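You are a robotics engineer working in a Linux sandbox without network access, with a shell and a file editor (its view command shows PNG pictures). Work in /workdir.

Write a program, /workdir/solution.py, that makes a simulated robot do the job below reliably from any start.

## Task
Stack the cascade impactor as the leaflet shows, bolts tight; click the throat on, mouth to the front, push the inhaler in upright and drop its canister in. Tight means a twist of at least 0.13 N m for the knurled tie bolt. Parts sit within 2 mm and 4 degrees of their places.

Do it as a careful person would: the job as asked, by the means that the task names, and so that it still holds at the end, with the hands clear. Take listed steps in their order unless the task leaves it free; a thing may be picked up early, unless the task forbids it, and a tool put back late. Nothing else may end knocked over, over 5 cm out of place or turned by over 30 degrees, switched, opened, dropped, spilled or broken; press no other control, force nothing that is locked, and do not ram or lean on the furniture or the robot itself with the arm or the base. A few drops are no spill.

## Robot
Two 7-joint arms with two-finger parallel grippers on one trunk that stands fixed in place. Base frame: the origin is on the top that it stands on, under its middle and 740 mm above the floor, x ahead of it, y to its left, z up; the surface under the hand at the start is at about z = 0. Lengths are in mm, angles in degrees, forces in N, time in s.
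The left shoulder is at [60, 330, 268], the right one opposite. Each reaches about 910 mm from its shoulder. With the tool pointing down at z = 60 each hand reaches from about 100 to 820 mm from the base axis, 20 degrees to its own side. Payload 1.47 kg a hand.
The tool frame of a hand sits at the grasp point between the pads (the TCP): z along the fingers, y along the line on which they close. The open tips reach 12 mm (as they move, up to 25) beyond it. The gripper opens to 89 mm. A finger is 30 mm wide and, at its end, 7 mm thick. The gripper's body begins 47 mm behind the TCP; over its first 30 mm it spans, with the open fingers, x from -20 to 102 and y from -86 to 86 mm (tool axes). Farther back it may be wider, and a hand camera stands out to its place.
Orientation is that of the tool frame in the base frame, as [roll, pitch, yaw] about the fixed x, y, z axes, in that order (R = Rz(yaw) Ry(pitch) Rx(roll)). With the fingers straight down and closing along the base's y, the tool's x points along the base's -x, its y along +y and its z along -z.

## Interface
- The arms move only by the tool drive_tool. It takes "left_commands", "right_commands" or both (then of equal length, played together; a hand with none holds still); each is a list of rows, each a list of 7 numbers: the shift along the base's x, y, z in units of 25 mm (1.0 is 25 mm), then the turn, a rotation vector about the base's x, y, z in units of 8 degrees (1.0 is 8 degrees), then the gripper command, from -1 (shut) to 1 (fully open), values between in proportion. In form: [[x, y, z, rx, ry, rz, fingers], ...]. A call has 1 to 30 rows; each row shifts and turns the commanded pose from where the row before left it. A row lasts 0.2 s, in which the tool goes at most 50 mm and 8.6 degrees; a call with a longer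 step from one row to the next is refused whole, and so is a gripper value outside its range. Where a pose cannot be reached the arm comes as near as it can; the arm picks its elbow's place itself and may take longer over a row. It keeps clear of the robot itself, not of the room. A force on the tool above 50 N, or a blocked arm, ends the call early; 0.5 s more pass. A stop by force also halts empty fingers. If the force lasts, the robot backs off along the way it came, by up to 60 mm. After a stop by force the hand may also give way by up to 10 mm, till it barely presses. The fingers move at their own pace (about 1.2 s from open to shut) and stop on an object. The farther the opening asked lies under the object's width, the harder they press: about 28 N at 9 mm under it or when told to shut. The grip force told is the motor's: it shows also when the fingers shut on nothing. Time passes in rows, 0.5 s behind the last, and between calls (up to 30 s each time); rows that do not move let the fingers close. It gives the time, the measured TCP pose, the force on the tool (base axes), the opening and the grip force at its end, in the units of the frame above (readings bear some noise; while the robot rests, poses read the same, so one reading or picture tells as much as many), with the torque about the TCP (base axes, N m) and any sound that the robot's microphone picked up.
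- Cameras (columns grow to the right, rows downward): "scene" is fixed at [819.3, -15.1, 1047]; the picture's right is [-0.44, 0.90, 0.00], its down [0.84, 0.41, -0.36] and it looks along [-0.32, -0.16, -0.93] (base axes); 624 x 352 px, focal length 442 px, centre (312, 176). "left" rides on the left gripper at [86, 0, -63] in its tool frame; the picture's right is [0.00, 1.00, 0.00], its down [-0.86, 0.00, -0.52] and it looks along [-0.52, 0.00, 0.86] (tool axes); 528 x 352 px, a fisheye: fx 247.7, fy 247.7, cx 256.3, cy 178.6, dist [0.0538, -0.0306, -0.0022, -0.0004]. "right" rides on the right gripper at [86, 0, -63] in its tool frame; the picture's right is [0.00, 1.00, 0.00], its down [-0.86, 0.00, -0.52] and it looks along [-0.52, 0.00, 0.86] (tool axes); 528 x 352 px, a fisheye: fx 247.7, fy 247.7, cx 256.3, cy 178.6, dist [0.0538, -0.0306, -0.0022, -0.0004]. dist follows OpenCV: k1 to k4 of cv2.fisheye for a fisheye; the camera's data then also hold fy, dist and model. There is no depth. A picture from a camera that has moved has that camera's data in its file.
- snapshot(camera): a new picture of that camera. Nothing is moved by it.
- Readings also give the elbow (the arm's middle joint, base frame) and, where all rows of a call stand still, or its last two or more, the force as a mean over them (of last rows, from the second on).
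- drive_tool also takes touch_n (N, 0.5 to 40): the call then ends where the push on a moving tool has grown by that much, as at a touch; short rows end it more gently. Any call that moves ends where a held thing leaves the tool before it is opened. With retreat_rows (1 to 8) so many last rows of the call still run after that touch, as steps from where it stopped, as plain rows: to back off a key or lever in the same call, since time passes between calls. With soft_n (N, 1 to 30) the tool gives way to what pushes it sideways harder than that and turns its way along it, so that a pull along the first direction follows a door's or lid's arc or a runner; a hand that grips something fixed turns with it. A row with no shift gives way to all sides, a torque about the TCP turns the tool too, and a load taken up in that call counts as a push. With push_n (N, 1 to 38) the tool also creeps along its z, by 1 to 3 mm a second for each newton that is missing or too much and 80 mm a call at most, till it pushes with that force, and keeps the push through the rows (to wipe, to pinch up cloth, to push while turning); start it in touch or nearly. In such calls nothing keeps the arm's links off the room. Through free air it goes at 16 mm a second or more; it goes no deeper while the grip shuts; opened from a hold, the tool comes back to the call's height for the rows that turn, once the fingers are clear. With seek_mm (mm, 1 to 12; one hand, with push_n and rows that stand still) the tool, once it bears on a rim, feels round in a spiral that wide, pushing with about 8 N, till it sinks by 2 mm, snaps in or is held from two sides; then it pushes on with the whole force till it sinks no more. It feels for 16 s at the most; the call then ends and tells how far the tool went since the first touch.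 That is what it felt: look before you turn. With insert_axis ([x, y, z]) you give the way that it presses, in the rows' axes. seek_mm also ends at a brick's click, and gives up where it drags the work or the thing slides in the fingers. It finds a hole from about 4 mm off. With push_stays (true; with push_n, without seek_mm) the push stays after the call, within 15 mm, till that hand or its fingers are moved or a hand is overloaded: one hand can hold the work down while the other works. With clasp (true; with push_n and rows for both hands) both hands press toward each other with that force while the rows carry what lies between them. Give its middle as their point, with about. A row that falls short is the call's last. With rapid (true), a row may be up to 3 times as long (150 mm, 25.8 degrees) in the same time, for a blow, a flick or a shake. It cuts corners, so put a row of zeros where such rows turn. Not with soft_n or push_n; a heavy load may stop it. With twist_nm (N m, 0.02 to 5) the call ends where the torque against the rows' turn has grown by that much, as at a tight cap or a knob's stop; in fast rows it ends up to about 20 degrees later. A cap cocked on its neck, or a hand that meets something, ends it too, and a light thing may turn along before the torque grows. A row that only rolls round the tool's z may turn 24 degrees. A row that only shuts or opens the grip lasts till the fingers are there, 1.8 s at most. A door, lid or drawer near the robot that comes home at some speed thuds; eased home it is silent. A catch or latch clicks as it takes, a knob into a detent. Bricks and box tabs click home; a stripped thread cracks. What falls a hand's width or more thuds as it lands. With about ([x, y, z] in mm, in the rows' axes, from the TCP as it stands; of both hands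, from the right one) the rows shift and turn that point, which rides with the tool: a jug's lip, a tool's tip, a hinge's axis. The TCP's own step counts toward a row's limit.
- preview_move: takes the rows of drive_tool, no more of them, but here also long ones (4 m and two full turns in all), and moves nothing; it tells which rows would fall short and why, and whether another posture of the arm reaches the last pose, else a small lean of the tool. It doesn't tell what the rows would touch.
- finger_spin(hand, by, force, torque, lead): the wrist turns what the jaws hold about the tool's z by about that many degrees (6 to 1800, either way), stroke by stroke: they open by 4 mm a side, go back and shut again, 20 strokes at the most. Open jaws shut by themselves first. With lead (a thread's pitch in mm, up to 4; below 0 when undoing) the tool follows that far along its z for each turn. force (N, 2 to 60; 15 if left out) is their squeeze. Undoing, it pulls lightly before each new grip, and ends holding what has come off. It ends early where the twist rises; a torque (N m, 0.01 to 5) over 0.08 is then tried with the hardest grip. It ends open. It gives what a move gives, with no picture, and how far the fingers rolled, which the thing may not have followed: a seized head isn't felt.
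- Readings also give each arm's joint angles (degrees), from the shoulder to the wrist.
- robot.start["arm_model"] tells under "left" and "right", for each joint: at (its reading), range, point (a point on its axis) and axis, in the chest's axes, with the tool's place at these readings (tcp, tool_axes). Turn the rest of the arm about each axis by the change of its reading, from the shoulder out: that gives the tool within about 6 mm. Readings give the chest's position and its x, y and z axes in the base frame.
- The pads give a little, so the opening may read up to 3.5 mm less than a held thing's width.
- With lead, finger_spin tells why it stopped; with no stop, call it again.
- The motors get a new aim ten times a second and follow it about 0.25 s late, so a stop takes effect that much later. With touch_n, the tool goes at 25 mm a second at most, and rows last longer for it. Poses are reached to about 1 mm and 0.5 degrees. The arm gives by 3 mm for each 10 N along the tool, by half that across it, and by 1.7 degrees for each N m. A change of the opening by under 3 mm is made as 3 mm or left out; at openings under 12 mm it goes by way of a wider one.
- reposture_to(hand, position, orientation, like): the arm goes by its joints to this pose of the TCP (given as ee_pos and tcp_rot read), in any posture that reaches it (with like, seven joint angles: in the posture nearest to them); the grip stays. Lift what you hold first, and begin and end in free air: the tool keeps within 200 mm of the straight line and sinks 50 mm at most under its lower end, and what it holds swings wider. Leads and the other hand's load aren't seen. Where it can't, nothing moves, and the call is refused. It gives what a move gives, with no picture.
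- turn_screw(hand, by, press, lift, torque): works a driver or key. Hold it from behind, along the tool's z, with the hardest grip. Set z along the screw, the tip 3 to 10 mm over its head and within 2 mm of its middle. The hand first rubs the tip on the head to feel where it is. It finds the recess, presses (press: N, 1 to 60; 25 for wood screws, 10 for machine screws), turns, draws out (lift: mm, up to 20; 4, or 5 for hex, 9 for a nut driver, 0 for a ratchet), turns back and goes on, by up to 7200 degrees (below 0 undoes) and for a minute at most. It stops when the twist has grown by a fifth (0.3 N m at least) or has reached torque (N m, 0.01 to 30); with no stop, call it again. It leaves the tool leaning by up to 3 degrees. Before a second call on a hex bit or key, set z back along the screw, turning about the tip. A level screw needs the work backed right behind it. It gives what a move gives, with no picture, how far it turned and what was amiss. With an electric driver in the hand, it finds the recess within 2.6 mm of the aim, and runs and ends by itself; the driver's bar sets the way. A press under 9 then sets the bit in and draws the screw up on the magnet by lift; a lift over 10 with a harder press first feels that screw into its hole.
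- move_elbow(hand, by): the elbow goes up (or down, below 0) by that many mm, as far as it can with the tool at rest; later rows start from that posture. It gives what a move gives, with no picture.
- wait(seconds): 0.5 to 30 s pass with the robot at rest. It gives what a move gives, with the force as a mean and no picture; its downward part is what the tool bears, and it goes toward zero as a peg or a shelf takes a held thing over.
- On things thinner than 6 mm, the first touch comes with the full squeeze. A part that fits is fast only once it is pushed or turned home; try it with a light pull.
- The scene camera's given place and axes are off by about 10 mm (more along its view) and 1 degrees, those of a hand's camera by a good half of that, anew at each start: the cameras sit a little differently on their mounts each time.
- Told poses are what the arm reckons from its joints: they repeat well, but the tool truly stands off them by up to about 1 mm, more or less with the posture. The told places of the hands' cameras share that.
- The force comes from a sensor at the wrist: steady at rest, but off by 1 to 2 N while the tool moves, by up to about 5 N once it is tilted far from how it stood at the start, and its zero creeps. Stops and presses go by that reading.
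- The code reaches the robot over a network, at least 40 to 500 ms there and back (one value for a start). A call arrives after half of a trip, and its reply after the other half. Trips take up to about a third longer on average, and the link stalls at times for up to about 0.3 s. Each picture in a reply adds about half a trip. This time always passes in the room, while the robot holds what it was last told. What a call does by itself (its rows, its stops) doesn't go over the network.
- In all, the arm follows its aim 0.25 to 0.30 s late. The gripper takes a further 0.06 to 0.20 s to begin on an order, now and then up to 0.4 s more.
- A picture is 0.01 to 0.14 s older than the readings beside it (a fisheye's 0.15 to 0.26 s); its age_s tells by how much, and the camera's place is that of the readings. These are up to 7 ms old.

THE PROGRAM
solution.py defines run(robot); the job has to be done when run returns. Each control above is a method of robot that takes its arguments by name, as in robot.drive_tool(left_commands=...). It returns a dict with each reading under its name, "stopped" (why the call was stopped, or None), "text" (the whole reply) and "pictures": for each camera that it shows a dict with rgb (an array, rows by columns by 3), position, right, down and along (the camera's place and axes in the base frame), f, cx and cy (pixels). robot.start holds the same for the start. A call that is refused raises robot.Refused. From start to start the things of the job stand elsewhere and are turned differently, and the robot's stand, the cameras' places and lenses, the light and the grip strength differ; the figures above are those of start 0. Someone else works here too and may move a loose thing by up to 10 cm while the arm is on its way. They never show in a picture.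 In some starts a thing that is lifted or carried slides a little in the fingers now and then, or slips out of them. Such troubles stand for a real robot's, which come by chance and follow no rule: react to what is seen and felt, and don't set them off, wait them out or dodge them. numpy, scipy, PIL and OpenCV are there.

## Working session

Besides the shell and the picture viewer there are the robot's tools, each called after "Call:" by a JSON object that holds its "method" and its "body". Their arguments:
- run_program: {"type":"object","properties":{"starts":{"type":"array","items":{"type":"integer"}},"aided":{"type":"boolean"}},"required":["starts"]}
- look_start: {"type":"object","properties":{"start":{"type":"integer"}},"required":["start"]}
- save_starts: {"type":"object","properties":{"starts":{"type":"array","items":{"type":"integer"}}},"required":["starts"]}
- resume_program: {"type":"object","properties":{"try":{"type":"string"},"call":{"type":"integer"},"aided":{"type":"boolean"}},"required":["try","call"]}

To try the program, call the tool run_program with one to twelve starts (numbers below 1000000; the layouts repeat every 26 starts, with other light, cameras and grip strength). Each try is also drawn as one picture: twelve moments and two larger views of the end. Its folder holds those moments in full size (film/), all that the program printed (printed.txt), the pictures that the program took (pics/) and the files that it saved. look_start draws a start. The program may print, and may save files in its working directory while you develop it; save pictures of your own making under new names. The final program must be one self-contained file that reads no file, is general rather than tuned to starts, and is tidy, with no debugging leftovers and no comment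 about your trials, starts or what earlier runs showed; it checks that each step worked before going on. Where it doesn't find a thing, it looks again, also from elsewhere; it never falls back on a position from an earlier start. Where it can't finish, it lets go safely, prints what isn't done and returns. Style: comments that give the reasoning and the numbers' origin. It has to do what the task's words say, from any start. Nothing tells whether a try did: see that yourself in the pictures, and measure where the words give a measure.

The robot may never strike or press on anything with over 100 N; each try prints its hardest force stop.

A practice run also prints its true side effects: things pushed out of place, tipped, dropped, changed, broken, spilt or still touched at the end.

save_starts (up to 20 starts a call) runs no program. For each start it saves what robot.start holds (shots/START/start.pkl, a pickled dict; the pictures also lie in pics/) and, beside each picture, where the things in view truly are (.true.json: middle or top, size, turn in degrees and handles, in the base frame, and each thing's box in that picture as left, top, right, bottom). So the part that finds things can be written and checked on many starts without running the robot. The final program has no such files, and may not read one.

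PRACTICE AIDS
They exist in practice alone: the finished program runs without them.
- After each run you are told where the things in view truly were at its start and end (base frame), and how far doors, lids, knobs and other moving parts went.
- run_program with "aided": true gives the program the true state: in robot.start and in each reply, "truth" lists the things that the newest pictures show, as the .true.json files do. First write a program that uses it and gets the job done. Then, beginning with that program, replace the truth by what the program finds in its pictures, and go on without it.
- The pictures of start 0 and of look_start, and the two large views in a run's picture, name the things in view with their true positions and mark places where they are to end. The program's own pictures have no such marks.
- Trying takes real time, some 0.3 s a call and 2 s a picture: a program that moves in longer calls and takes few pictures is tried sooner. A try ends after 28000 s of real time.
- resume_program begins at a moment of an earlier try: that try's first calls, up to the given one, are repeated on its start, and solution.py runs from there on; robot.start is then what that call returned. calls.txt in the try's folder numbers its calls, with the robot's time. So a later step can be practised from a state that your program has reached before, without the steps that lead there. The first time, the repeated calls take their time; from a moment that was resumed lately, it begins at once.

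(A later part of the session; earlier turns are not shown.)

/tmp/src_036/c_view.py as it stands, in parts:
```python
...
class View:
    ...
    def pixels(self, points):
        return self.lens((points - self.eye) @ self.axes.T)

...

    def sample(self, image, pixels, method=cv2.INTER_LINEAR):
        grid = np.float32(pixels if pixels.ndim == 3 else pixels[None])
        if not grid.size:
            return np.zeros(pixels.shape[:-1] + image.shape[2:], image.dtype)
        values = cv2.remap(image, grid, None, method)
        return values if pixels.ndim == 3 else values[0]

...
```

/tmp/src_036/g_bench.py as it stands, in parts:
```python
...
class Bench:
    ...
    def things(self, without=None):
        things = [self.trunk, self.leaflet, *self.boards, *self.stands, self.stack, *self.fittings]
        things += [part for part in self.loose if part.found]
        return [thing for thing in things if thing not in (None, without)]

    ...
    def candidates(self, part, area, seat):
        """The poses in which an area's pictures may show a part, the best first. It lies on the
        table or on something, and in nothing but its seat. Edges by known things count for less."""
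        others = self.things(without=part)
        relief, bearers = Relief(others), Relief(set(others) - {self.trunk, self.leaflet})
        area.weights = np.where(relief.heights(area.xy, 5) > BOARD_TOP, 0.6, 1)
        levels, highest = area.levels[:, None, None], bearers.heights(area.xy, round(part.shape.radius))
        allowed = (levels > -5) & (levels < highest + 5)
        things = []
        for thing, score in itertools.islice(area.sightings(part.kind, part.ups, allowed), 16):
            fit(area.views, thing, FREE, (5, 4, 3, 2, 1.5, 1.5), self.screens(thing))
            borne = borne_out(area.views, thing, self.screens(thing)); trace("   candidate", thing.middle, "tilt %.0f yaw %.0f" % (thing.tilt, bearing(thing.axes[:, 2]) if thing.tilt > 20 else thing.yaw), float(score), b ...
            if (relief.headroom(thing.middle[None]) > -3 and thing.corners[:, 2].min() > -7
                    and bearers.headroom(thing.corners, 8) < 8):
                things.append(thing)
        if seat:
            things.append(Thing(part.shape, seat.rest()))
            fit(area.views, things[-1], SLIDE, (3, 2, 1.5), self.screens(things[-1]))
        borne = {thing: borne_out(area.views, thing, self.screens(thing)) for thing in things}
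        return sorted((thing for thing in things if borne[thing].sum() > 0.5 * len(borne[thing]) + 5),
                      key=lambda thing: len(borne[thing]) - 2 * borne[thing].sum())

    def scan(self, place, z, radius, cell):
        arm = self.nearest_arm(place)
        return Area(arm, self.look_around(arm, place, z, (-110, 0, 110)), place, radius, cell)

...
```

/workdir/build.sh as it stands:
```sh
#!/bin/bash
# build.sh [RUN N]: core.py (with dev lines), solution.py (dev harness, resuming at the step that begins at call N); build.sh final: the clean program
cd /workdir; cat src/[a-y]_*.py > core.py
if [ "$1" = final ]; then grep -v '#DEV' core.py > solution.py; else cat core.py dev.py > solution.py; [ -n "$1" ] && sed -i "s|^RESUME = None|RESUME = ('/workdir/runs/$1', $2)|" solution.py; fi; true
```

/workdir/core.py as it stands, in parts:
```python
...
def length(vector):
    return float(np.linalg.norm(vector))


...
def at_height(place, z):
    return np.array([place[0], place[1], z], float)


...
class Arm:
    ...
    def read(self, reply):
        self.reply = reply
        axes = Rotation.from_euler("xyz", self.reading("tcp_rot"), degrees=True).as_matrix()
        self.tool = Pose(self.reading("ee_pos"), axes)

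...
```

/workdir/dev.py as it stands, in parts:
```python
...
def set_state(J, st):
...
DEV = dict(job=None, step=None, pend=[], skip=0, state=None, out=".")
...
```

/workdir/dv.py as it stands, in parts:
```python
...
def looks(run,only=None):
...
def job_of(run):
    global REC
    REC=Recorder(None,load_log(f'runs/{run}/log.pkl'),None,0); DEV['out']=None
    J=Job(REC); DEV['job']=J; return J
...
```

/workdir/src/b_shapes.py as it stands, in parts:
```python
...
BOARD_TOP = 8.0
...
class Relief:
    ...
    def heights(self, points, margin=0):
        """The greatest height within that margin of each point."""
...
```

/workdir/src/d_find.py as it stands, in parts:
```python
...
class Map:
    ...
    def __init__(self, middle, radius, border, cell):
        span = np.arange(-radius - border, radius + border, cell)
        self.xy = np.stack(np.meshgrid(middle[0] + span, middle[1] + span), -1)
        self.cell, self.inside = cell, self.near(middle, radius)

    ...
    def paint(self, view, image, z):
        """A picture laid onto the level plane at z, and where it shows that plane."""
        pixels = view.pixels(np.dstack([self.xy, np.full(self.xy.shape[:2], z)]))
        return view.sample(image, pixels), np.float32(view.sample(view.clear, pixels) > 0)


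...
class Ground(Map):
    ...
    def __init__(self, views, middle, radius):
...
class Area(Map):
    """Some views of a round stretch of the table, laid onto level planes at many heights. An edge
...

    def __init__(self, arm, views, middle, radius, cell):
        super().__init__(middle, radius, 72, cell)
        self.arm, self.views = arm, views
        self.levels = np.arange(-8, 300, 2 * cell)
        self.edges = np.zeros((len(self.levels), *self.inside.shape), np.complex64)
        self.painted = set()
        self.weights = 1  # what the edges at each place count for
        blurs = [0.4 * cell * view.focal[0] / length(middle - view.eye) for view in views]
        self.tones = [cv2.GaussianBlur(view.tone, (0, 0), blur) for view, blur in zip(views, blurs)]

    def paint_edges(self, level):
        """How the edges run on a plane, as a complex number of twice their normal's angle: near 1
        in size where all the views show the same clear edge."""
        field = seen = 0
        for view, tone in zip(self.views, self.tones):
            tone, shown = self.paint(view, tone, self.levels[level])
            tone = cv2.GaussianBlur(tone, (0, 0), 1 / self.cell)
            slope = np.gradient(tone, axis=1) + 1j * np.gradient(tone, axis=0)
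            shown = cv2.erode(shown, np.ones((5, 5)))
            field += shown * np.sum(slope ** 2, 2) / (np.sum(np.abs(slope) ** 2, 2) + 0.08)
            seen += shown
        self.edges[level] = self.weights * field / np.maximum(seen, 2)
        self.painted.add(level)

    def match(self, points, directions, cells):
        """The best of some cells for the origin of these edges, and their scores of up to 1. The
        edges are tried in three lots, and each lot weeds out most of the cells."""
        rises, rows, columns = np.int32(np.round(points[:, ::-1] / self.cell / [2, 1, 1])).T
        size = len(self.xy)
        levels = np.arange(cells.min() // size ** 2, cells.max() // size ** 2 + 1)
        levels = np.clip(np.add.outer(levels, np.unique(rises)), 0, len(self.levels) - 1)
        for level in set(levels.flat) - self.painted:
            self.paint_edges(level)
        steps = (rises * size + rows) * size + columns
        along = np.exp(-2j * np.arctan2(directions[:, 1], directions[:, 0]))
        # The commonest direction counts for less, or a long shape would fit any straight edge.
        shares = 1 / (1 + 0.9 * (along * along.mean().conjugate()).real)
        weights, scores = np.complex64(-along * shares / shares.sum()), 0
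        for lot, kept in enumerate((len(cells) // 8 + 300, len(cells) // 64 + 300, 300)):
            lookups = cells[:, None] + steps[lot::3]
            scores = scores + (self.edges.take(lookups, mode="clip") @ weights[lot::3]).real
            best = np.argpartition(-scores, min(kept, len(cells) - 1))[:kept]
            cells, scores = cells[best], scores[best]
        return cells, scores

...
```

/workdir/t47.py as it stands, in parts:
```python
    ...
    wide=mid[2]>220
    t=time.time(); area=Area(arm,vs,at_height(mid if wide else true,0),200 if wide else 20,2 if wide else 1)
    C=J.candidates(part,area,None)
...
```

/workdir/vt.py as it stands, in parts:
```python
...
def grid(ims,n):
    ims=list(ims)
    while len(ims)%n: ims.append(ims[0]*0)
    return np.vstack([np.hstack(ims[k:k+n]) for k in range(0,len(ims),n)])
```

View /workdir/v/a.png

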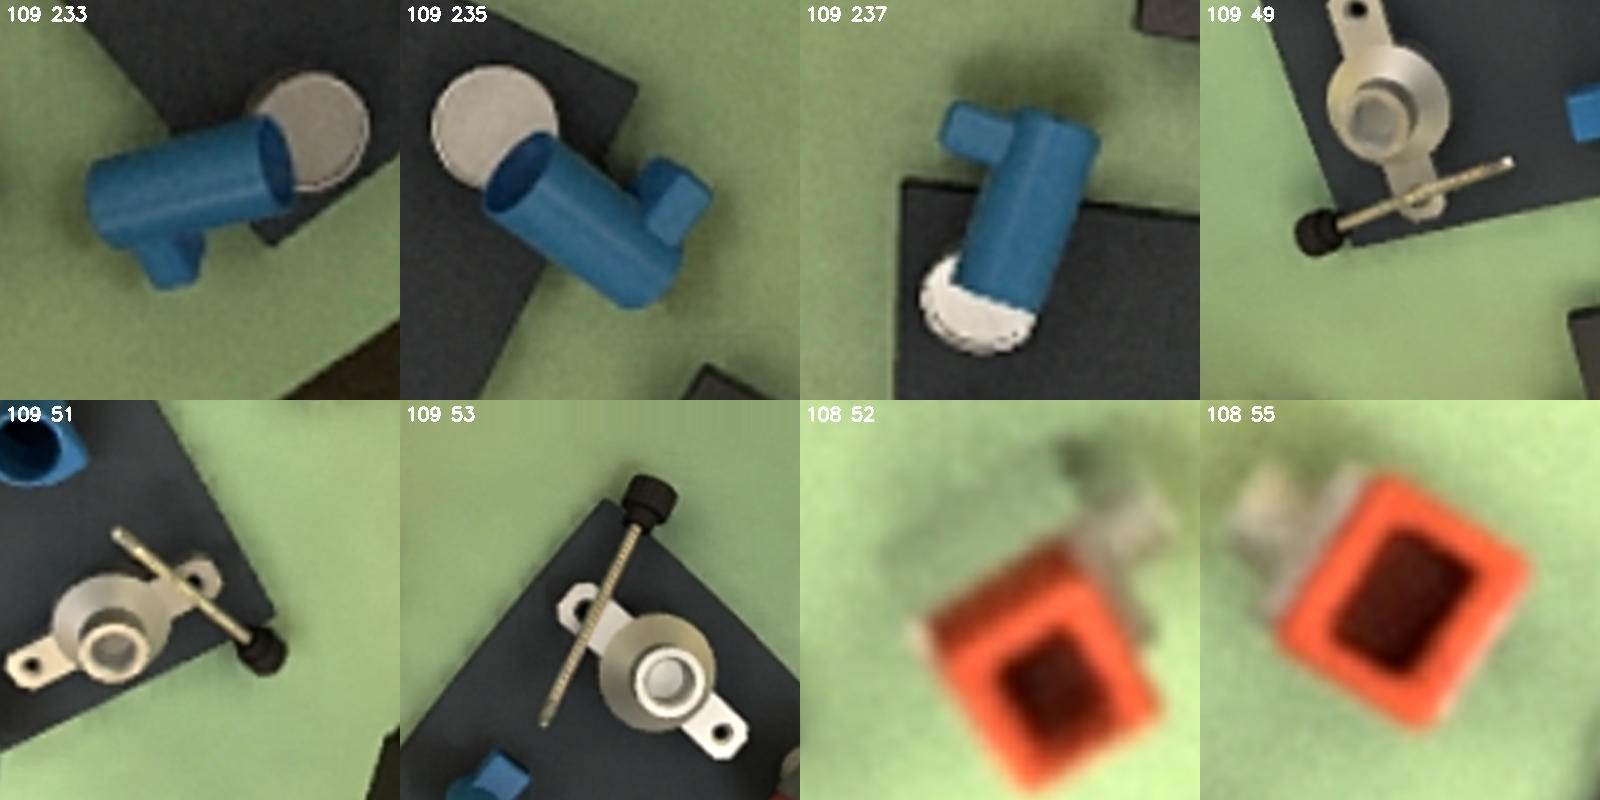

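```bash
cd /workdir; export OMP_NUM_THREADS=1 OPENBLAS_NUM_THREADS=1; (V=1 timeout 560 python3 t47.py 4 > /tmp/o1 2>&1 &  V=1 O=v/b.png timeout 560 python3 t47.py 6 > /tmp/o2 2>&1; wait); cat /tmp/o1 /tmp/o2
```

```text
[0 0]    candidate [ 523.24 -220.49   50.37] tilt 90 yaw -178 0.75 127 236 50.37 14.96
[0 0]    candidate [ 634.27 -216.42   53.04] tilt 86 yaw 1 0.71 78 235 53.04 18.79
[0 0]    candidate [ 552.02 -166.72   25.85] tilt 93 yaw -91 0.70 65 216 11.85 -49.33
[0 0]    candidate [ 555.39 -167.57   23.5 ] tilt 88 yaw -84 0.69 50 190 9.50 -51.59
[0 0]    candidate [ 604.14 -219.71   47.  ] tilt 86 yaw 174 0.69 79 241 39.00 13.26
[0 0]    candidate [ 622.42 -219.89   21.57] tilt 84 yaw 98 0.69 102 239 13.57 -13.34
[0 0]    candidate [ 521.95 -217.77   55.67] tilt 86 yaw -175 0.69 116 231 55.67 21.33
[0 0]    candidate [ 630.86 -220.14   46.11] tilt 82 yaw -173 0.69 75 232 38.11 12.51
[0 0]    candidate [ 562.57 -191.71   80.64] tilt 89 yaw -179 0.68 92 254 80.64 42.55
[0 0]    candidate [ 559.43 -165.71   26.69] tilt 93 yaw -81 0.68 71 220 12.69 -48.91
[0 0]    candidate [ 544.03 -167.1    25.49] tilt 92 yaw -99 0.67 65 231 11.49 -49.65
[0 0]    candidate [ 516.02 -235.68   37.89] tilt 86 yaw -13 0.67 119 233 29.89 0.90
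[0 0]    candidate [ 601.96 -225.27   41.65] tilt 98 yaw -6 0.67 71 218 33.65 10.85
[0 0]    candidate [ 523.76 -221.2    49.55] tilt 91 yaw -180 0.66 104 230 49.55 17.18
[0 0]    candidate [ 600.26 -237.18   24.65] tilt 97 yaw -1 0.66 68 232 16.65 -7.21
[0 0]    candidate [ 548.79 -215.51   54.64] tilt 79 yaw 13 0.66 94 243 54.64 17.18
4 036_start109 inhaler (233, 235, 237) off 66 z 265 time 165
[0 0]    candidate [417.12  14.96  58.32] tilt 152 yaw 168 0.68 174 311 50.32 -7.69
[0 0]    candidate [416.86  21.18  57.68] tilt 152 yaw -176 0.68 168 312 49.68 -8.26
[0 0]    candidate [403.43  18.61  63.27] tilt 170 yaw 170 0.66 155 310 63.27 -5.75
[0 0]    candidate [410.98  28.98  57.4 ] tilt 155 yaw -154 0.66 159 311 49.40 -9.57
[0 0]    candidate [400.7   33.1   63.02] tilt 164 yaw -114 0.64 121 312 63.02 -5.65
[0 0]    candidate [411.85   5.54  59.79] tilt 154 yaw 139 0.64 140 311 51.79 -6.81
[0 0]    candidate [407.49  18.85  63.14] tilt 165 yaw 177 0.63 143 311 55.14 -5.69
[0 0]    candidate [409.55  44.84  61.13] tilt 148 yaw -120 0.61 131 312 53.13 -3.58
[0 0]    candidate [398.56  46.92  57.05] tilt 148 yaw -99 0.59 102 313 57.05 -7.57
[0 0]    candidate [405.97  66.35   5.77] tilt 89 yaw -88 0.59 181 317 -2.23 -11.64
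[0 0]    candidate [420.36   2.    55.06] tilt 142 yaw 144 0.59 132 312 55.06 -6.60
[0 0]    candidate [414.22   8.23  57.52] tilt 152 yaw 151 0.58 134 311 49.52 -8.49
[0 0]    candidate [424.01   7.99  48.23] tilt 137 yaw 160 0.58 147 312 40.23 -3.15
[0 0]    candidate [408.73  53.18  56.4 ] tilt 138 yaw -111 0.58 118 312 48.40 -3.34
[0 0]    candidate [406.67  82.27  15.44] tilt 78 yaw -79 0.57 169 316 7.44 -7.53
[0 0]    candidate [398.41  17.49  64.28] tilt 175 yaw 128 0.56 138 312 64.28 -4.48
6 036_start109 bolt (49, 51, 53) off 102 z 265 time 34
     bad [405.97  66.35   5.77] 89 -88 -268 181 317 True
     bad [417.12  14.96  58.32] 152 168 -10 174 311 True
     bad [416.86  21.18  57.68] 152 -176 8 168 312 True
     bad [406.67  82.27  15.44] 78 -79 -259 169 316 True
```

```bash
cd /workdir; cat > t48.py <<'E'
exec(open('dv.py').read())
trace=lambda *a:None
ims=[]
for run,name,ns,zs in [('036_start109','inhaler',(233,235,237),(8,28,52)),('036_start109','bolt',(49,51,53),(8,28,52))]:
    L=looks(run,ns); vs=[L[n] for n in ns]; J=job_of(run); set_state(J,vs[0].state)
    arm=J.arms[vs[0].side=='right']; mid=np.mean([v.tool.place for v in vs],0)
    area=Area(arm,vs,at_height(mid,0),200,2)
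    for z in zs:
        l=np.abs(area.levels-z).argmin(); area.paint_edges(l); E=area.edges[l]
        hsv=np.dstack([(np.angle(E)%(2*np.pi))*90/np.pi,np.full(E.shape,255),np.abs(E)*255]).astype('u1')
        ims.append(cv2.resize(cv2.cvtColor(hsv,cv2.COLOR_HSV2BGR),None,fx=2,fy=2)[::-1])
cv2.imwrite('v/a.png',vt.grid(ims,3))
E
python3 t48.py
```

```text
(no output)
```

View /workdir/v/a.png

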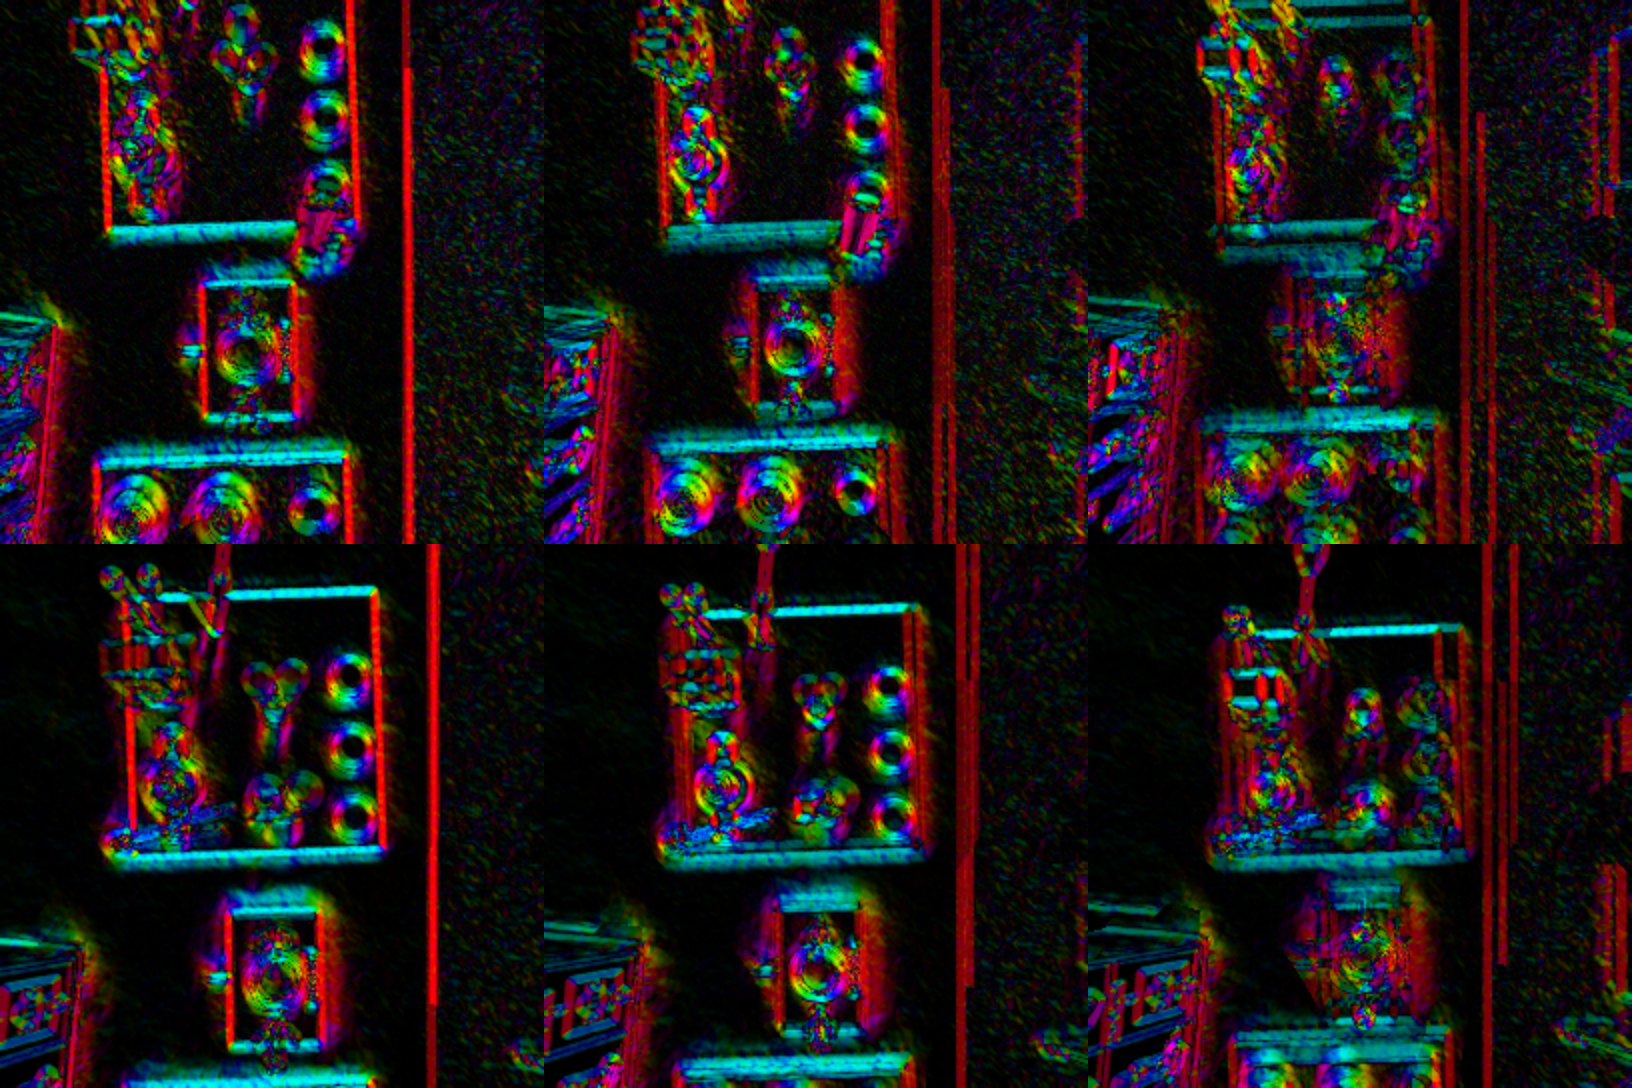

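```bash
cd /workdir; python3 - <<'E'
def sub(f,a,b):
    s=open('src/'+f).read(); assert s.count(a)==1,(f,a,s.count(a)); open('src/'+f,'w').write(s.replace(a,b))
sub('d_find.py','''    def __init__(self, arm, views, middle, radius, cell):''','''    def __init__(self, arm, views, middle, radius, cell, known=()):''')
sub('d_find.py','''        self.weights = 1  # what the edges at each place count for
        blurs = [0.4 * cell * view.focal[0] / length(middle - view.eye) for view in views]
        self.tones = [cv2.GaussianBlur(view.tone, (0, 0), blur) for view, blur in zip(views, blurs)]
''','''        self.images = []
        for view in views:
            scale = view.focal[0] / length(middle - view.eye)  # pixels in a millimetre
            fine, soft = (cv2.GaussianBlur(view.tone, (0, 0), mm * scale) for mm in (0.4 * cell, 5))
            # Soft shadows are taken out, and the edges of known things count for less.
            weights = 1 - 0.6 * view.covered_by(known, round(3 * scale))
            self.images.append(np.dstack([fine - soft, np.float32(weights)]))
''')
sub('d_find.py','''        for view, tone in zip(self.views, self.tones):
            tone, shown = self.paint(view, tone, self.levels[level])
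            tone = cv2.GaussianBlur(tone, (0, 0), 1 / self.cell)
            slope = np.gradient(tone, axis=1) + 1j * np.gradient(tone, axis=0)
            shown = cv2.erode(shown, np.ones((5, 5)))
            field += shown * np.sum(slope ** 2, 2) / (np.sum(np.abs(slope) ** 2, 2) + 0.08)
            seen += shown
        self.edges[level] = self.weights * field / np.maximum(seen, 2)
        self.painted.add(level)
''','''        for view, image in zip(self.views, self.images):
            image, shown = self.paint(view, image, self.levels[level])
            tone = cv2.GaussianBlur(image[..., :3], (0, 0), 1 / self.cell)
            slope = (np.gradient(tone, axis=1) + 1j * np.gradient(tone, axis=0)) / self.cell
            shown = cv2.erode(shown, np.ones((5, 5)))
            edges = np.sum(slope ** 2, 2) / (np.sum(np.abs(slope) ** 2, 2) + 0.08)
            field, seen = field + shown * image[..., 3] * edges, seen + shown
        self.edges[level] = field / np.maximum(seen, 2)
        self.painted.add(level)
''')
sub('c_view.py','''    def sample(self''','''    def covered_by(self, things, margin):
        """The pixels that lie on some things, or within a margin. Of a plate only its rim counts."""
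        covered = np.zeros_like(self.clear)
        for thing in things:
            for corners in map(thing.point, thing.shape.solids):
                hull = cv2.convexHull(np.int32(self.pixels(corners)))
                cv2.polylines(covered, [hull], True, 1, 2 * margin + 1)
                if corners[:, 2].min() > -1:
                    cv2.fillConvexPoly(covered, hull, 1)
        return covered

    def sample(self''')
sub('g_bench.py','''        area.weights = np.where(relief.heights(area.xy, 5) > BOARD_TOP, 0.6, 1)
''','')
sub('g_bench.py','''(-110, 0, 110)), place, radius, cell)''','''(-110, 0, 110)), place, radius, cell, self.things())''')
E
./build.sh
sed -i 's/area=Area(arm,vs,at_height(mid,0),200,2)/[setattr(p,"found",False) for p in _parts(J) if p.kind.name==name and apart(p.middle,mid)<0]; area=Area(arm,vs,at_height(mid,0),200,2,J.things())/' t48.py; sed -i 's/2 if wide else 1)/2 if wide else 1,J.things())/' t47.py t45.py; python3 t48.py
```

```text
(no output)
```

View /workdir/v/a.png

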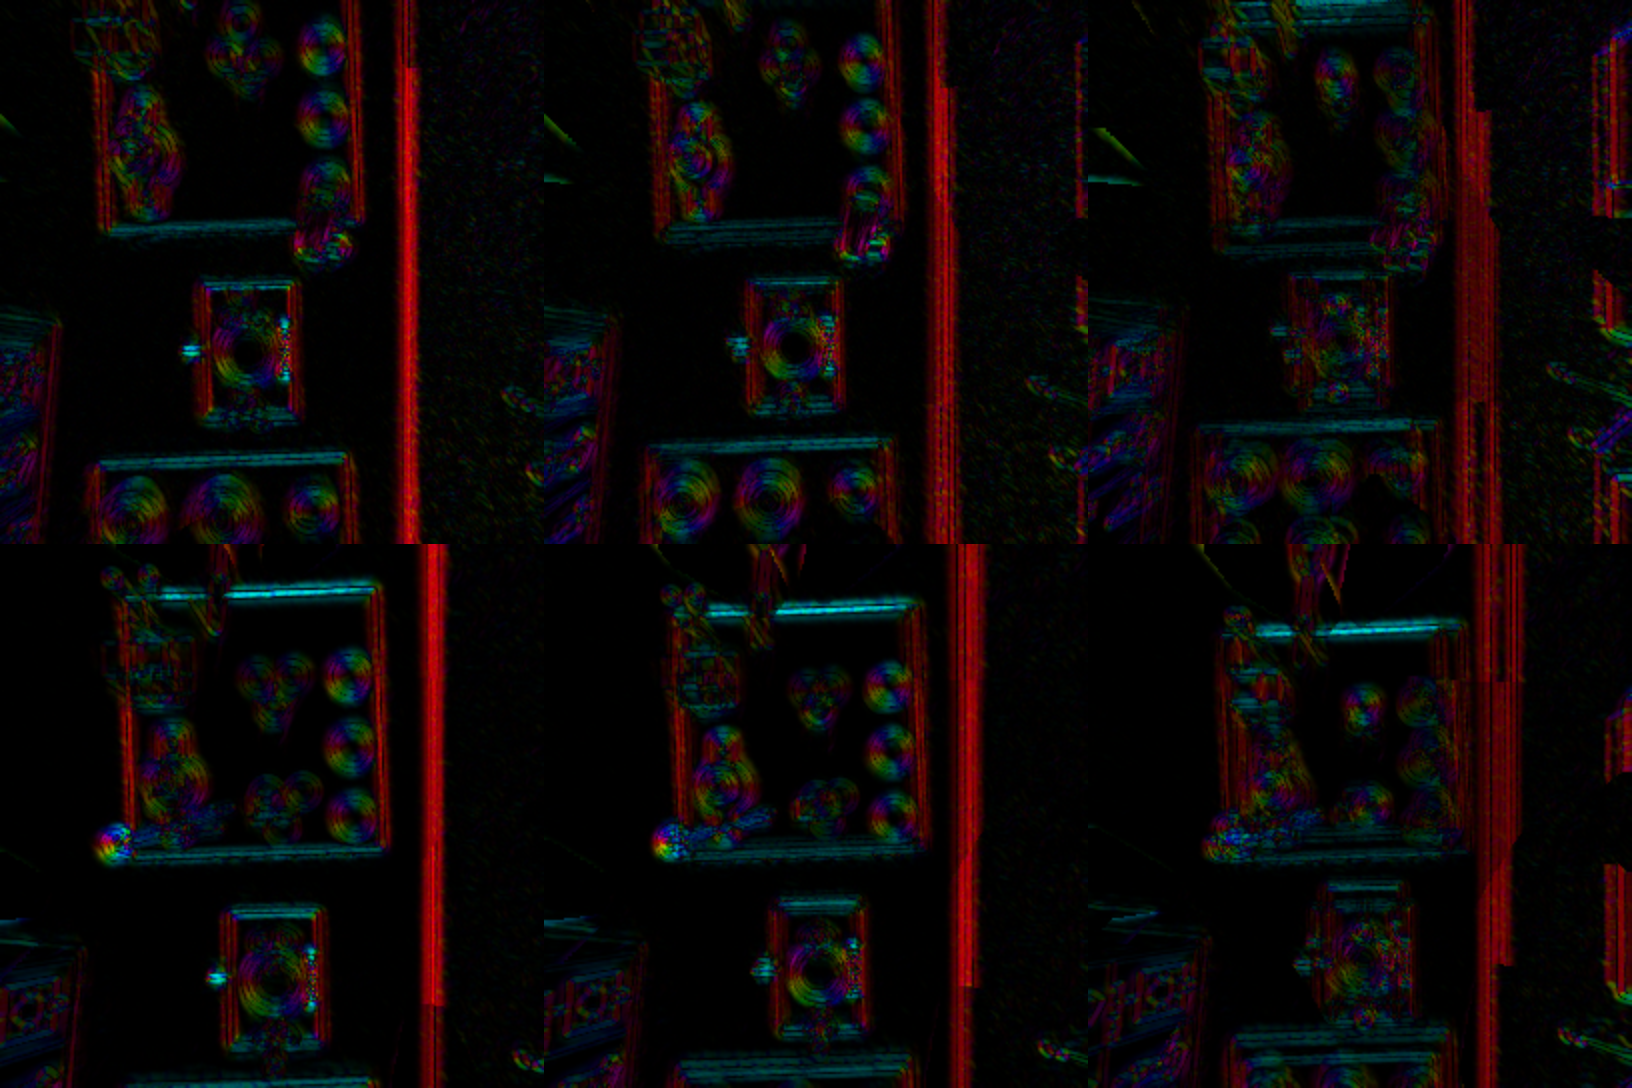

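```bash
cd /workdir; python3 - <<'E'
def sub(f,a,b):
    s=open('src/'+f).read(); assert s.count(a)==1,(f,a,s.count(a)); open('src/'+f,'w').write(s.replace(a,b))
sub('d_find.py','''            fine, soft = (cv2.GaussianBlur(view.tone, (0, 0), mm * scale) for mm in (0.4 * cell, 5))
            # Soft shadows are taken out, and the edges of known things count for less.
            weights = 1 - 0.6 * view.covered_by(known, round(3 * scale))
            self.images.append(np.dstack([fine - soft, np.float32(weights)]))
''','''            tone = cv2.GaussianBlur(view.tone, (0, 0), 0.4 * cell * scale)
            weights = 1 - np.float32(0.5) * view.covered_by(known, round(3 * scale))
            self.images.append(np.dstack([tone, weights]))
''')
sub('d_find.py','''            edges = np.sum(slope ** 2, 2) / (np.sum(np.abs(slope) ** 2, 2) + 0.08)
''','''            energy = np.sum(np.abs(slope) ** 2, 2)
            edges = np.sum(slope ** 2, 2) / (energy + 0.08 + 0.15 * cv2.GaussianBlur(energy, (0, 0), 5 / self.cell))
''')
E
./build.sh; python3 t48.py
```

```text
(no output)
```

View /workdir/v/a.png

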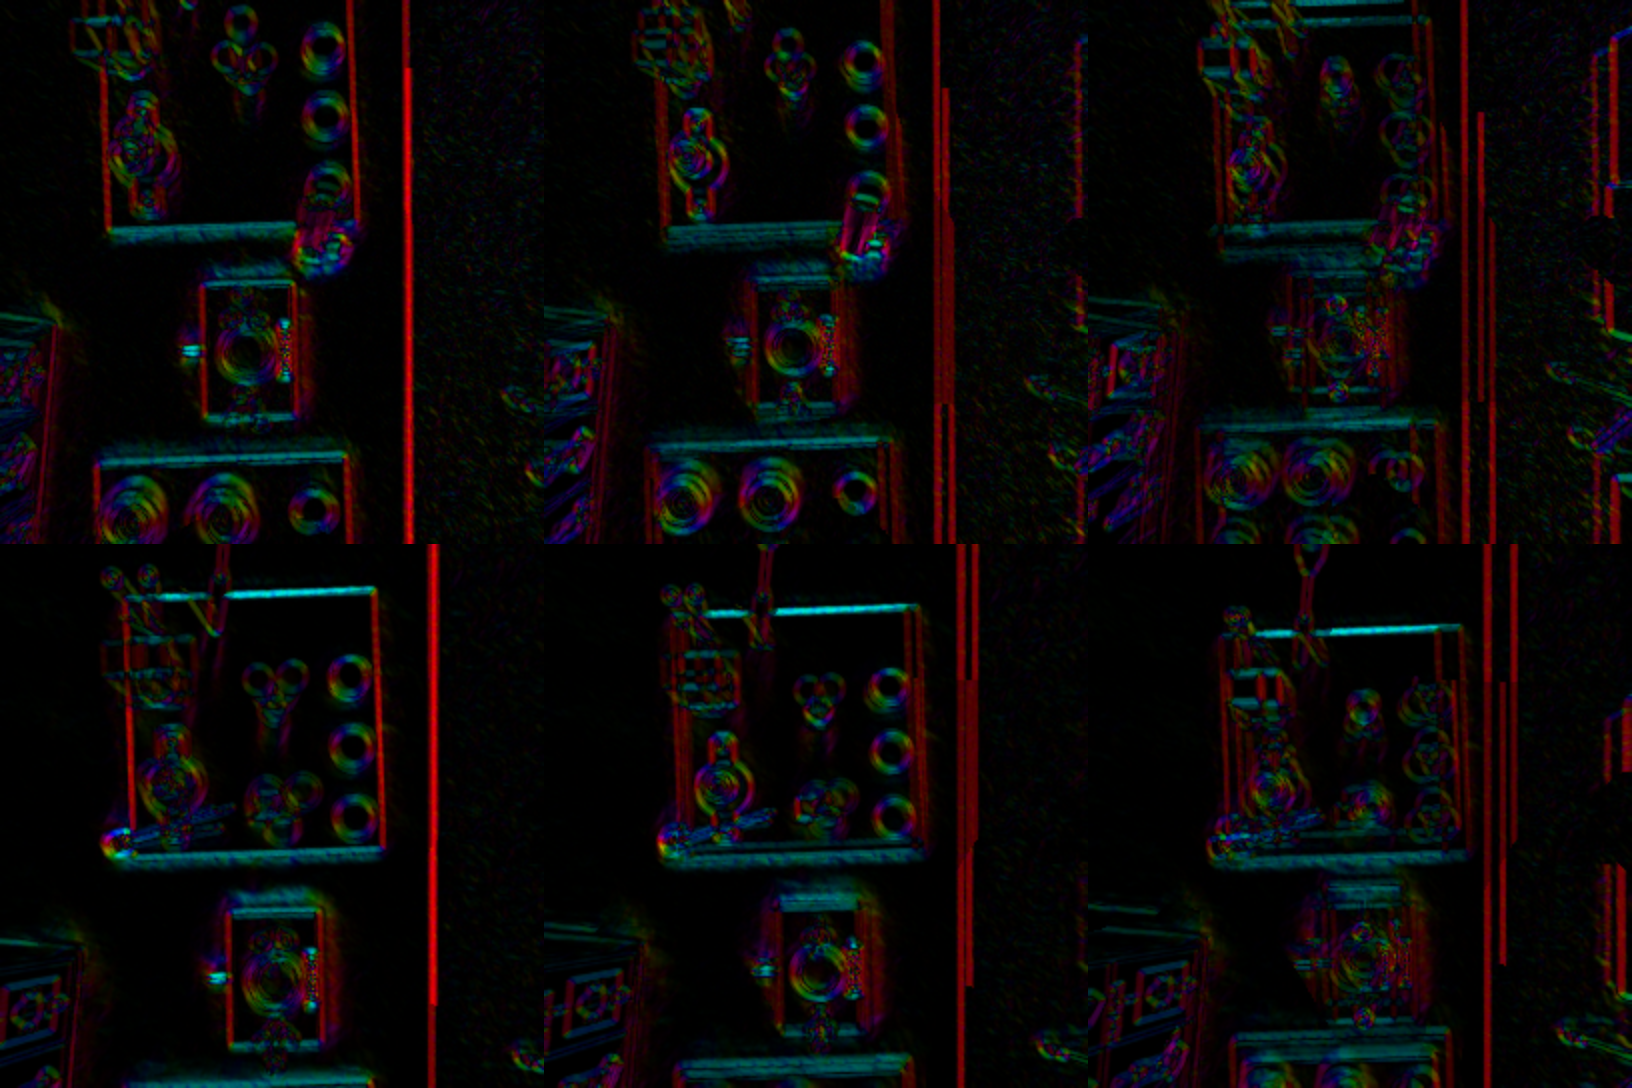

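```bash
cd /workdir; python3 - <<'E'
def sub(f,a,b):
    s=open('src/'+f).read(); assert s.count(a)==1,(f,a,s.count(a)); open('src/'+f,'w').write(s.replace(a,b))
s=open('src/c_view.py').read(); a=s.index('    def covered_by'); b=s.index('    def sample(self'); open('src/c_view.py','w').write(s[:a]+s[b:])
s=open('src/d_find.py').read(); a=s.index('    def __init__(self, arm, views, middle, radius, cell, known'); b=s.index('    def match(self')
open('src/d_find.py','w').write(s[:a]+'''    def __init__(self, arm, views, middle, radius, cell):
        super().__init__(middle, radius, 72, cell)
        self.arm, self.views = arm, views
        self.levels = np.arange(-8, 300, 2 * cell)
        self.edges = np.zeros((len(self.levels), *self.inside.shape), np.complex64)
        self.painted = set()
        self.weights = 1  # what the edges at each place count for
        blurs = [0.4 * cell * view.focal[0] / length(middle - view.eye) for view in views]
        self.tones = [cv2.GaussianBlur(view.tone, (0, 0), blur) for view, blur in zip(views, blurs)]

    def blur(self, image, mm):
        return cv2.GaussianBlur(image, (0, 0), mm / self.cell)

    def edges_on(self, level):
        """How the edges run on a plane, as a complex number of twice their normal's angle: near 1
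        in size where all the views show the same clear edge. Shadows beside one count for little."""
        if level not in self.painted:
            field = seen = 0
            for view, tone in zip(self.views, self.tones):
                tone, shown = self.paint(view, tone, self.levels[level])
                down, across = np.gradient(self.blur(tone, 1), self.cell, axis=(0, 1))
                squares, energy = (across + 1j * down) ** 2, np.sum(across ** 2 + down ** 2, 2)
                shown = cv2.erode(shown, np.ones((5, 5)))
                field += shown * squares.sum(2) / (energy + 0.15 * self.blur(energy, 5) + 0.08)
                seen += shown
            self.edges[level] = self.weights * field / np.maximum(seen, 2)
            self.painted.add(level)
        return self.edges[level]

    def busiest(self, size):
        """The 10000 square mm in which the most edges cross, within about a part's size."""
        busy = 0
        for level in np.flatnonzero((self.levels > 0) & (self.levels < 50)):
            edges = self.edges_on(level) * np.abs(self.edges_on(level))
            alike = np.hypot(self.blur(edges.real, size), self.blur(edges.imag, size))
            busy = np.maximum(busy, self.blur(np.abs(edges), size) - alike)
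        return busy >= np.sort(busy[self.inside])[-10000 // self.cell ** 2:][0]

'''+s[b:])
sub('d_find.py','''        for level in set(levels.flat) - self.painted:
            self.paint_edges(level)
''','''        for level in np.unique(levels):
            self.edges_on(level)
''')
sub('g_bench.py','''(-110, 0, 110)), place, radius, cell, self.things())''','''(-110, 0, 110)), place, radius, cell)''')
sub('g_bench.py','''        levels, highest = area.levels[:, None, None], bearers.heights(area.xy, round(part.shape.radius))
        allowed = (levels > -5) & (levels < highest + 5)
''','''        known = relief.heights(area.xy, 3)
        rims = known > cv2.erode(known, np.ones((1 + 6 // area.cell,) * 2))
        area.weights = np.where(rims | (known > BOARD_TOP), 0.5, 1)
        levels, under = area.levels[:, None, None], bearers.heights(area.xy, 15)
        allowed = (levels > -5) & (levels < under + 5) & ((levels < 18) | (levels > under - 20))
        allowed &= area.busiest(part.shape.radius / 2); trace("busy", allowed.sum()); area.allowed = allowed  #DEV
''')
E
./build.sh; sed -i 's/2 if wide else 1,J.things())/2 if wide else 1)/' t47.py t45.py; export OMP_NUM_THREADS=1 OPENBLAS_NUM_THREADS=1; (timeout 560 python3 t47.py 0,3,4,6,8,1 > /tmp/o1 2>&1 &  O=v/b.png timeout 560 python3 t47.py 9,10,11,12,5,7,2 > /tmp/o2 2>&1; wait); cat /tmp/o1 /tmp/o2
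```

```text
0 036_start107 cone (55, 57, 59) off 21 z 265 time 11
     OK  [508.38  -4.22  23.67] 158 96 -223 332 350 True
     OK  [508.34  -4.29  23.64] 158 96 -43 327 348 True
     OK  [508.34  -4.3   23.63] 158 95 -43 326 348 True
     OK  [508.35  -4.26  23.63] 158 95 -43 325 347 True
3 036_start107 canister (219, 221, 224) off 33 z 265 time 3
     OK  [597.85  30.88  19.06] 95 136 -44 187 207 True
     OK  [597.84  30.88  19.07] 95 136 -44 186 207 True
     OK  [597.25  31.35  19.9 ] 82 -45 -225 188 217 True
     OK  [597.07  31.58  19.41] 85 -45 -225 178 209 True
4 036_start109 inhaler (233, 235, 237) off 66 z 265 time 12
     bad [ 526.78 -231.23   40.06] 95 -11 -194 124 233 False
6 036_start109 bolt (49, 51, 53) off 102 z 265 time 5
     OK  [444.39  33.01  27.03] 106 -165 15 301 313 True
     OK  [429.22  31.22  50.15] 135 -162 19 195 313 True
     bad [414.72  33.45  56.14] 150 -149 28 174 310 True
     bad [417.12  14.96  58.32] 152 168 -10 174 311 True
8 036_start108 throat (50, 52, 55) off 110 z 265 time 12
     OK  [420.75 -56.08  27.97] 92 93 -87 460 598 True
     OK  [420.76 -56.08  27.91] 92 93 -87 459 598 True
     OK  [420.76 -56.07  27.95] 92 93 -87 454 598 True
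     OK  [419.59 -42.27  25.98] 84 -86 -266 428 592 True
1 036_start107 cone (68, 70, 72) off 139 z 265 time 10
9 036_start111 throat (133, 135, 138) off 9 z 265 time 13
     OK  [514.74  23.94  35.65] 166 -111 -113 478 550 True
     OK  [513.29  20.16  22.73] 16 69 66 435 498 True
     OK  [513.26  20.12  22.78] 17 69 66 434 499 True
     OK  [513.52  19.92  22.93] 17 71 66 421 486 True
10 036_start107 cone (61, 63, 66) off 2 z 127 time 17
     OK  [508.08  -4.16  22.29] 157 97 -43 325 351 True
     OK  [508.25  -1.99  20.8 ] 153 95 -45 244 349 True
     OK  [506.49  -3.9   21.44] 156 114 -41 216 350 True
     OK  [508.19  -4.19  22.13] 158 96 -97 214 362 True
11 036_start107 canister (227, 229, 231) off 1 z 108 time 3
     OK  [597.65  30.46  18.69] 91 135 -45 161 205 True
     OK  [596.6   31.47  18.62] 89 -45 -225 160 206 True
     OK  [597.01  31.14  18.91] 90 -45 -225 160 206 True
     OK  [596.21  31.14  17.5 ] 84 -43 -223 157 206 True
12 036_start109 bolt (84, 86, 88) off 1 z 120 time 6
     OK  [444.14  32.95  26.38] 105 -166 14 274 313 True
     OK  [430.81  29.59  22.56] 105 -165 14 220 313 True
     OK  [442.11  29.59  38.2 ] 117 -169 12 214 313 True
     OK  [444.28  33.81  20.78] 99 -165 15 202 293 True
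5 036_start109 inhaler (246, 248, 251) off 154 z 265 time 12
     OK  [620.34   6.13  23.72] 65 78 -167 332 382 True
     OK  [621.77   8.36  20.08] 81 75 -147 242 343 True
7 036_start109 bolt (78, 80, 82) off 16 z 265 time 4
     bad [423.17  25.7   51.15] 141 -168 10 196 312 True
     bad [415.87  31.28  52.59] 147 -153 26 189 312 True
     bad [405.17  19.57  62.01] 167 -179 0 183 311 True
     bad [405.23  19.57  62.2 ] 167 -179 0 182 311 True
2 036_start107 cone (83, 85, 87) off 148 z 265 time 8
     OK  [507.18  -4.76  22.19] 157 96 -44 316 339 True
     OK  [507.19  -4.76  22.2 ] 157 96 -44 315 339 True
     OK  [509.79  -7.14  16.22] 164 34 -44 241 319 True
     OK  [507.71  -4.4   21.69] 156 92 64 247 379 True
```

```bash
cd /workdir; export OMP_NUM_THREADS=1 OPENBLAS_NUM_THREADS=1; (V=1 timeout 560 python3 t47.py 4,1 > /tmp/o1 2>&1 &  V=1 O=v/b.png timeout 560 python3 t47.py 7,5 > /tmp/o2 2>&1; wait); cat /tmp/o1 /tmp/o2 | cut -c1-120
```

```text
[0 0] busy 60398
[0 0]    candidate [ 623.19 -233.45   21.32] tilt 102 yaw 88 0.61 112 242 13.32 -20.84
[0 0]    candidate [ 523.1  -222.78   47.4 ] tilt 89 yaw -178 0.58 120 235 39.40 12.94
[0 0]    candidate [ 598.5  -236.19   25.91] tilt 96 yaw 0 0.57 74 238 17.91 -5.30
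[0 0]    candidate [ 572.11 -233.45   33.85] tilt 90 yaw -171 0.56 107 237 25.85 -4.12
[0 0]    candidate [ 570.27 -229.95   35.65] tilt 93 yaw 2 0.56 84 237 27.65 0.63
[0 0]    candidate [ 592.95 -226.97   38.83] tilt 92 yaw -179 0.56 63 235 30.83 6.69
[0 0]    candidate [ 521.88 -235.95   30.23] tilt 89 yaw 5 0.56 102 241 22.23 -20.21
[0 0]    candidate [ 602.64 -220.45   31.59] tilt 95 yaw 94 0.56 66 231 23.59 -9.21
[0 0]    candidate [453.75  35.07  10.6 ] tilt 87 yaw -88 0.55 152 252 -11.40 -59.00
[0 0]    candidate [ 526.78 -231.23   40.06] tilt 95 yaw -11 0.55 124 233 32.06 2.47
[0 0]    candidate [ 580.31 -224.99   16.17] tilt 85 yaw 94 0.55 53 231 8.17 -27.70
[0 0]    candidate [ 579.82 -244.24   19.78] tilt 79 yaw 3 0.54 80 228 11.78 -19.56
[0 0]    candidate [628.76 127.7   21.79] tilt 75 yaw 97 0.54 133 297 1.79 -27.18
[0 0]    candidate [ 512.97 -228.82   42.  ] tilt 88 yaw -173 0.53 89 220 34.00 6.04
[0 0]    candidate [ 525.01 -241.31   13.28] tilt 102 yaw 93 0.53 68 167 -12.72 -37.07
[0 0]    candidate [ 539.52 -235.09   31.58] tilt 100 yaw -168 0.52 97 228 23.58 -10.89
4 036_start109 inhaler (233, 235, 237) off 66 z 265 time 10
     bad [ 526.78 -231.23   40.06] 95 -11 -194 124 233 False
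[0 0] busy 29660
[0 0]    candidate [539.59  12.08  41.4 ] tilt 61 yaw 140 0.37 175 467 41.40 -62.59
[0 0]    candidate [539.51   8.03  56.46] tilt 105 yaw 141 0.36 123 367 56.46 2.22
[0 0]    candidate [545.86  11.79  43.98] tilt 103 yaw 143 0.36 139 380 43.98 -13.08
[0 0]    candidate [ 529.61 -308.53   50.53] tilt 110 yaw -53 0.35 92 273 42.53 -26.42
[0 0]    candidate [ 430.34 -292.65   36.67] tilt 101 yaw -0 0.35 143 420 28.67 -27.63
[0 0]    candidate [ 531.16 -306.11   55.94] tilt 102 yaw -62 0.35 95 273 47.94 -24.52
[0 0]    candidate [540.29  13.56  47.13] tilt 105 yaw 138 0.34 140 362 39.13 -8.07
[0 0]    candidate [ 528.42 -317.6    44.75] tilt 107 yaw -46 0.34 106 290 15.45 -28.64
[0 0]    candidate [516.86   3.35  40.05] tilt 103 yaw -78 0.34 157 477 40.05 -20.14
[0 0]    candidate [523.77  27.67  56.37] tilt 96 yaw 178 0.33 161 444 48.37 -27.14
[0 0]    candidate [524.32  27.81  57.71] tilt 97 yaw -180 0.33 167 484 49.71 -29.34
[0 0]    candidate [ 532.38 -317.87   49.8 ] tilt 102 yaw -29 0.33 113 289 20.50 -32.83
[0 0]    candidate [542.63  14.12  37.83] tilt 72 yaw 145 0.32 174 464 29.83 -69.27
[0 0]    candidate [ 433.82 -235.75   56.54] tilt 110 yaw 1 0.32 181 475 27.24 -19.42
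[0 0]    candidate [ 448.61 -316.64   51.04] tilt 99 yaw 2 0.32 110 354 21.74 -21.21
[0 0]    candidate [527.41  26.85  45.89] tilt 76 yaw -55 0.32 194 528 37.89 -42.20
1 036_start107 cone (68, 70, 72) off 139 z 265 time 11
[0 0] busy 39561
[0 0]    candidate [399.3   29.89  62.55] tilt 167 yaw -120 0.55 140 312 62.55 -6.36
[0 0]    candidate [405.17  19.57  62.01] tilt 167 yaw -179 0.53 183 311 62.01 -6.93
[0 0]    candidate [404.67  38.2   58.43] tilt 155 yaw -122 0.52 142 310 50.43 -8.50
[0 0]    candidate [423.17  25.7   51.15] tilt 141 yaw -168 0.52 196 312 43.15 -2.16
[0 0]    candidate [392.42  48.98  60.26] tilt 145 yaw -82 0.50 124 312 60.26 -3.10
[0 0]    candidate [415.87  31.28  52.59] tilt 147 yaw -153 0.50 189 312 44.59 -3.73
[0 0]    candidate [410.87  58.23  42.95] tilt 128 yaw -114 0.47 141 312 34.95 -9.29
[0 0]    candidate [395.51  21.34  63.1 ] tilt 178 yaw -153 0.46 152 311 63.10 -5.35
[0 0]    candidate [393.05  59.16  53.35] tilt 132 yaw -85 0.45 125 313 53.35 -2.67
[0 0]    candidate [432.23 178.13  69.43] tilt 149 yaw 45 0.43 53 183 9.23 -47.85
[0 0]    candidate [391.25  32.77  65.56] tilt 165 yaw -70 0.43 132 312 65.56 -3.14
[0 0]    candidate [425.47 168.51  52.62] tilt 139 yaw 52 0.41 24 126 -7.58 -59.93
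[0 0]    candidate [447.94 181.42  62.28] tilt 153 yaw 114 0.40 77 180 4.48 -56.12
[0 0]    candidate [447.66 177.89  65.09] tilt 154 yaw 85 0.40 82 177 7.29 -53.87
[0 0]    candidate [390.03  44.25  62.69] tilt 152 yaw -73 0.39 136 312 62.69 -3.38
[0 0]    candidate [405.23  19.57  62.2 ] tilt 167 yaw -179 0.39 182 311 62.20 -6.75
7 036_start109 bolt (78, 80, 82) off 16 z 265 time 5
     bad [423.17  25.7   51.15] 141 -168 10 196 312 True
     bad [415.87  31.28  52.59] 147 -153 26 189 312 True
     bad [405.17  19.57  62.01] 167 -179 0 183 311 True
     bad [405.23  19.57  62.2 ] 167 -179 0 182 311 True
[0 0] busy 16647
[0 0]    candidate [647.51  -0.31  29.61] tilt 96 yaw 3 0.51 107 266 29.61 5.94
[0 0]    candidate [628.14  26.73  24.72] tilt 93 yaw -92 0.49 149 307 16.72 -18.22
[0 0]    candidate [433.81  27.38  12.57] tilt 94 yaw 2 0.48 120 236 4.57 -26.55
[0 0]    candidate [575.12   7.66  24.7 ] tilt 92 yaw 92 0.48 91 362 24.70 0.40
[0 0]    candidate [442.56  26.29  11.26] tilt 101 yaw -171 0.47 127 273 -10.74 -32.14
[0 0]    candidate [576.77 -14.02  11.77] tilt 85 yaw -98 0.46 120 304 11.77 -21.88
[0 0]    candidate [631.61   9.11  10.82] tilt 89 yaw -92 0.46 162 263 10.82 -31.54
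[0 0]    candidate [627.15 243.75  18.73] tilt 86 yaw 92 0.45 103 320 10.73 -15.33
[0 0]    candidate [617.83 251.98  16.49] tilt 88 yaw 2 0.45 108 309 8.49 -16.40
[0 0]    candidate [582.05 -18.12   6.28] tilt 105 yaw 91 0.45 142 301 6.28 -24.35
[0 0]    candidate [391.66 242.07  10.93] tilt 96 yaw -169 0.44 72 212 10.93 -122.36
[0 0]    candidate [424.18   7.16   8.19] tilt 108 yaw -85 0.44 74 205 0.19 -20.59
[0 0]    candidate [620.34   6.13  23.72] tilt 65 yaw 78 0.43 332 382 23.72 0.04
[0 0]    candidate [431.42  27.35  10.72] tilt 102 yaw -0 0.43 96 197 2.72 -32.38
[0 0]    candidate [621.77   8.36  20.08] tilt 81 yaw 75 0.43 242 343 20.08 -8.15
[0 0]    candidate [612.9    1.4   36.29] tilt 91 yaw 177 0.42 139 309 36.29 11.78
5 036_start109 inhaler (246, 248, 251) off 154 z 265 time 11
     OK  [620.34   6.13  23.72] 65 78 -167 332 382 True
     OK  [621.77   8.36  20.08] 81 75 -147 242 343 True
```

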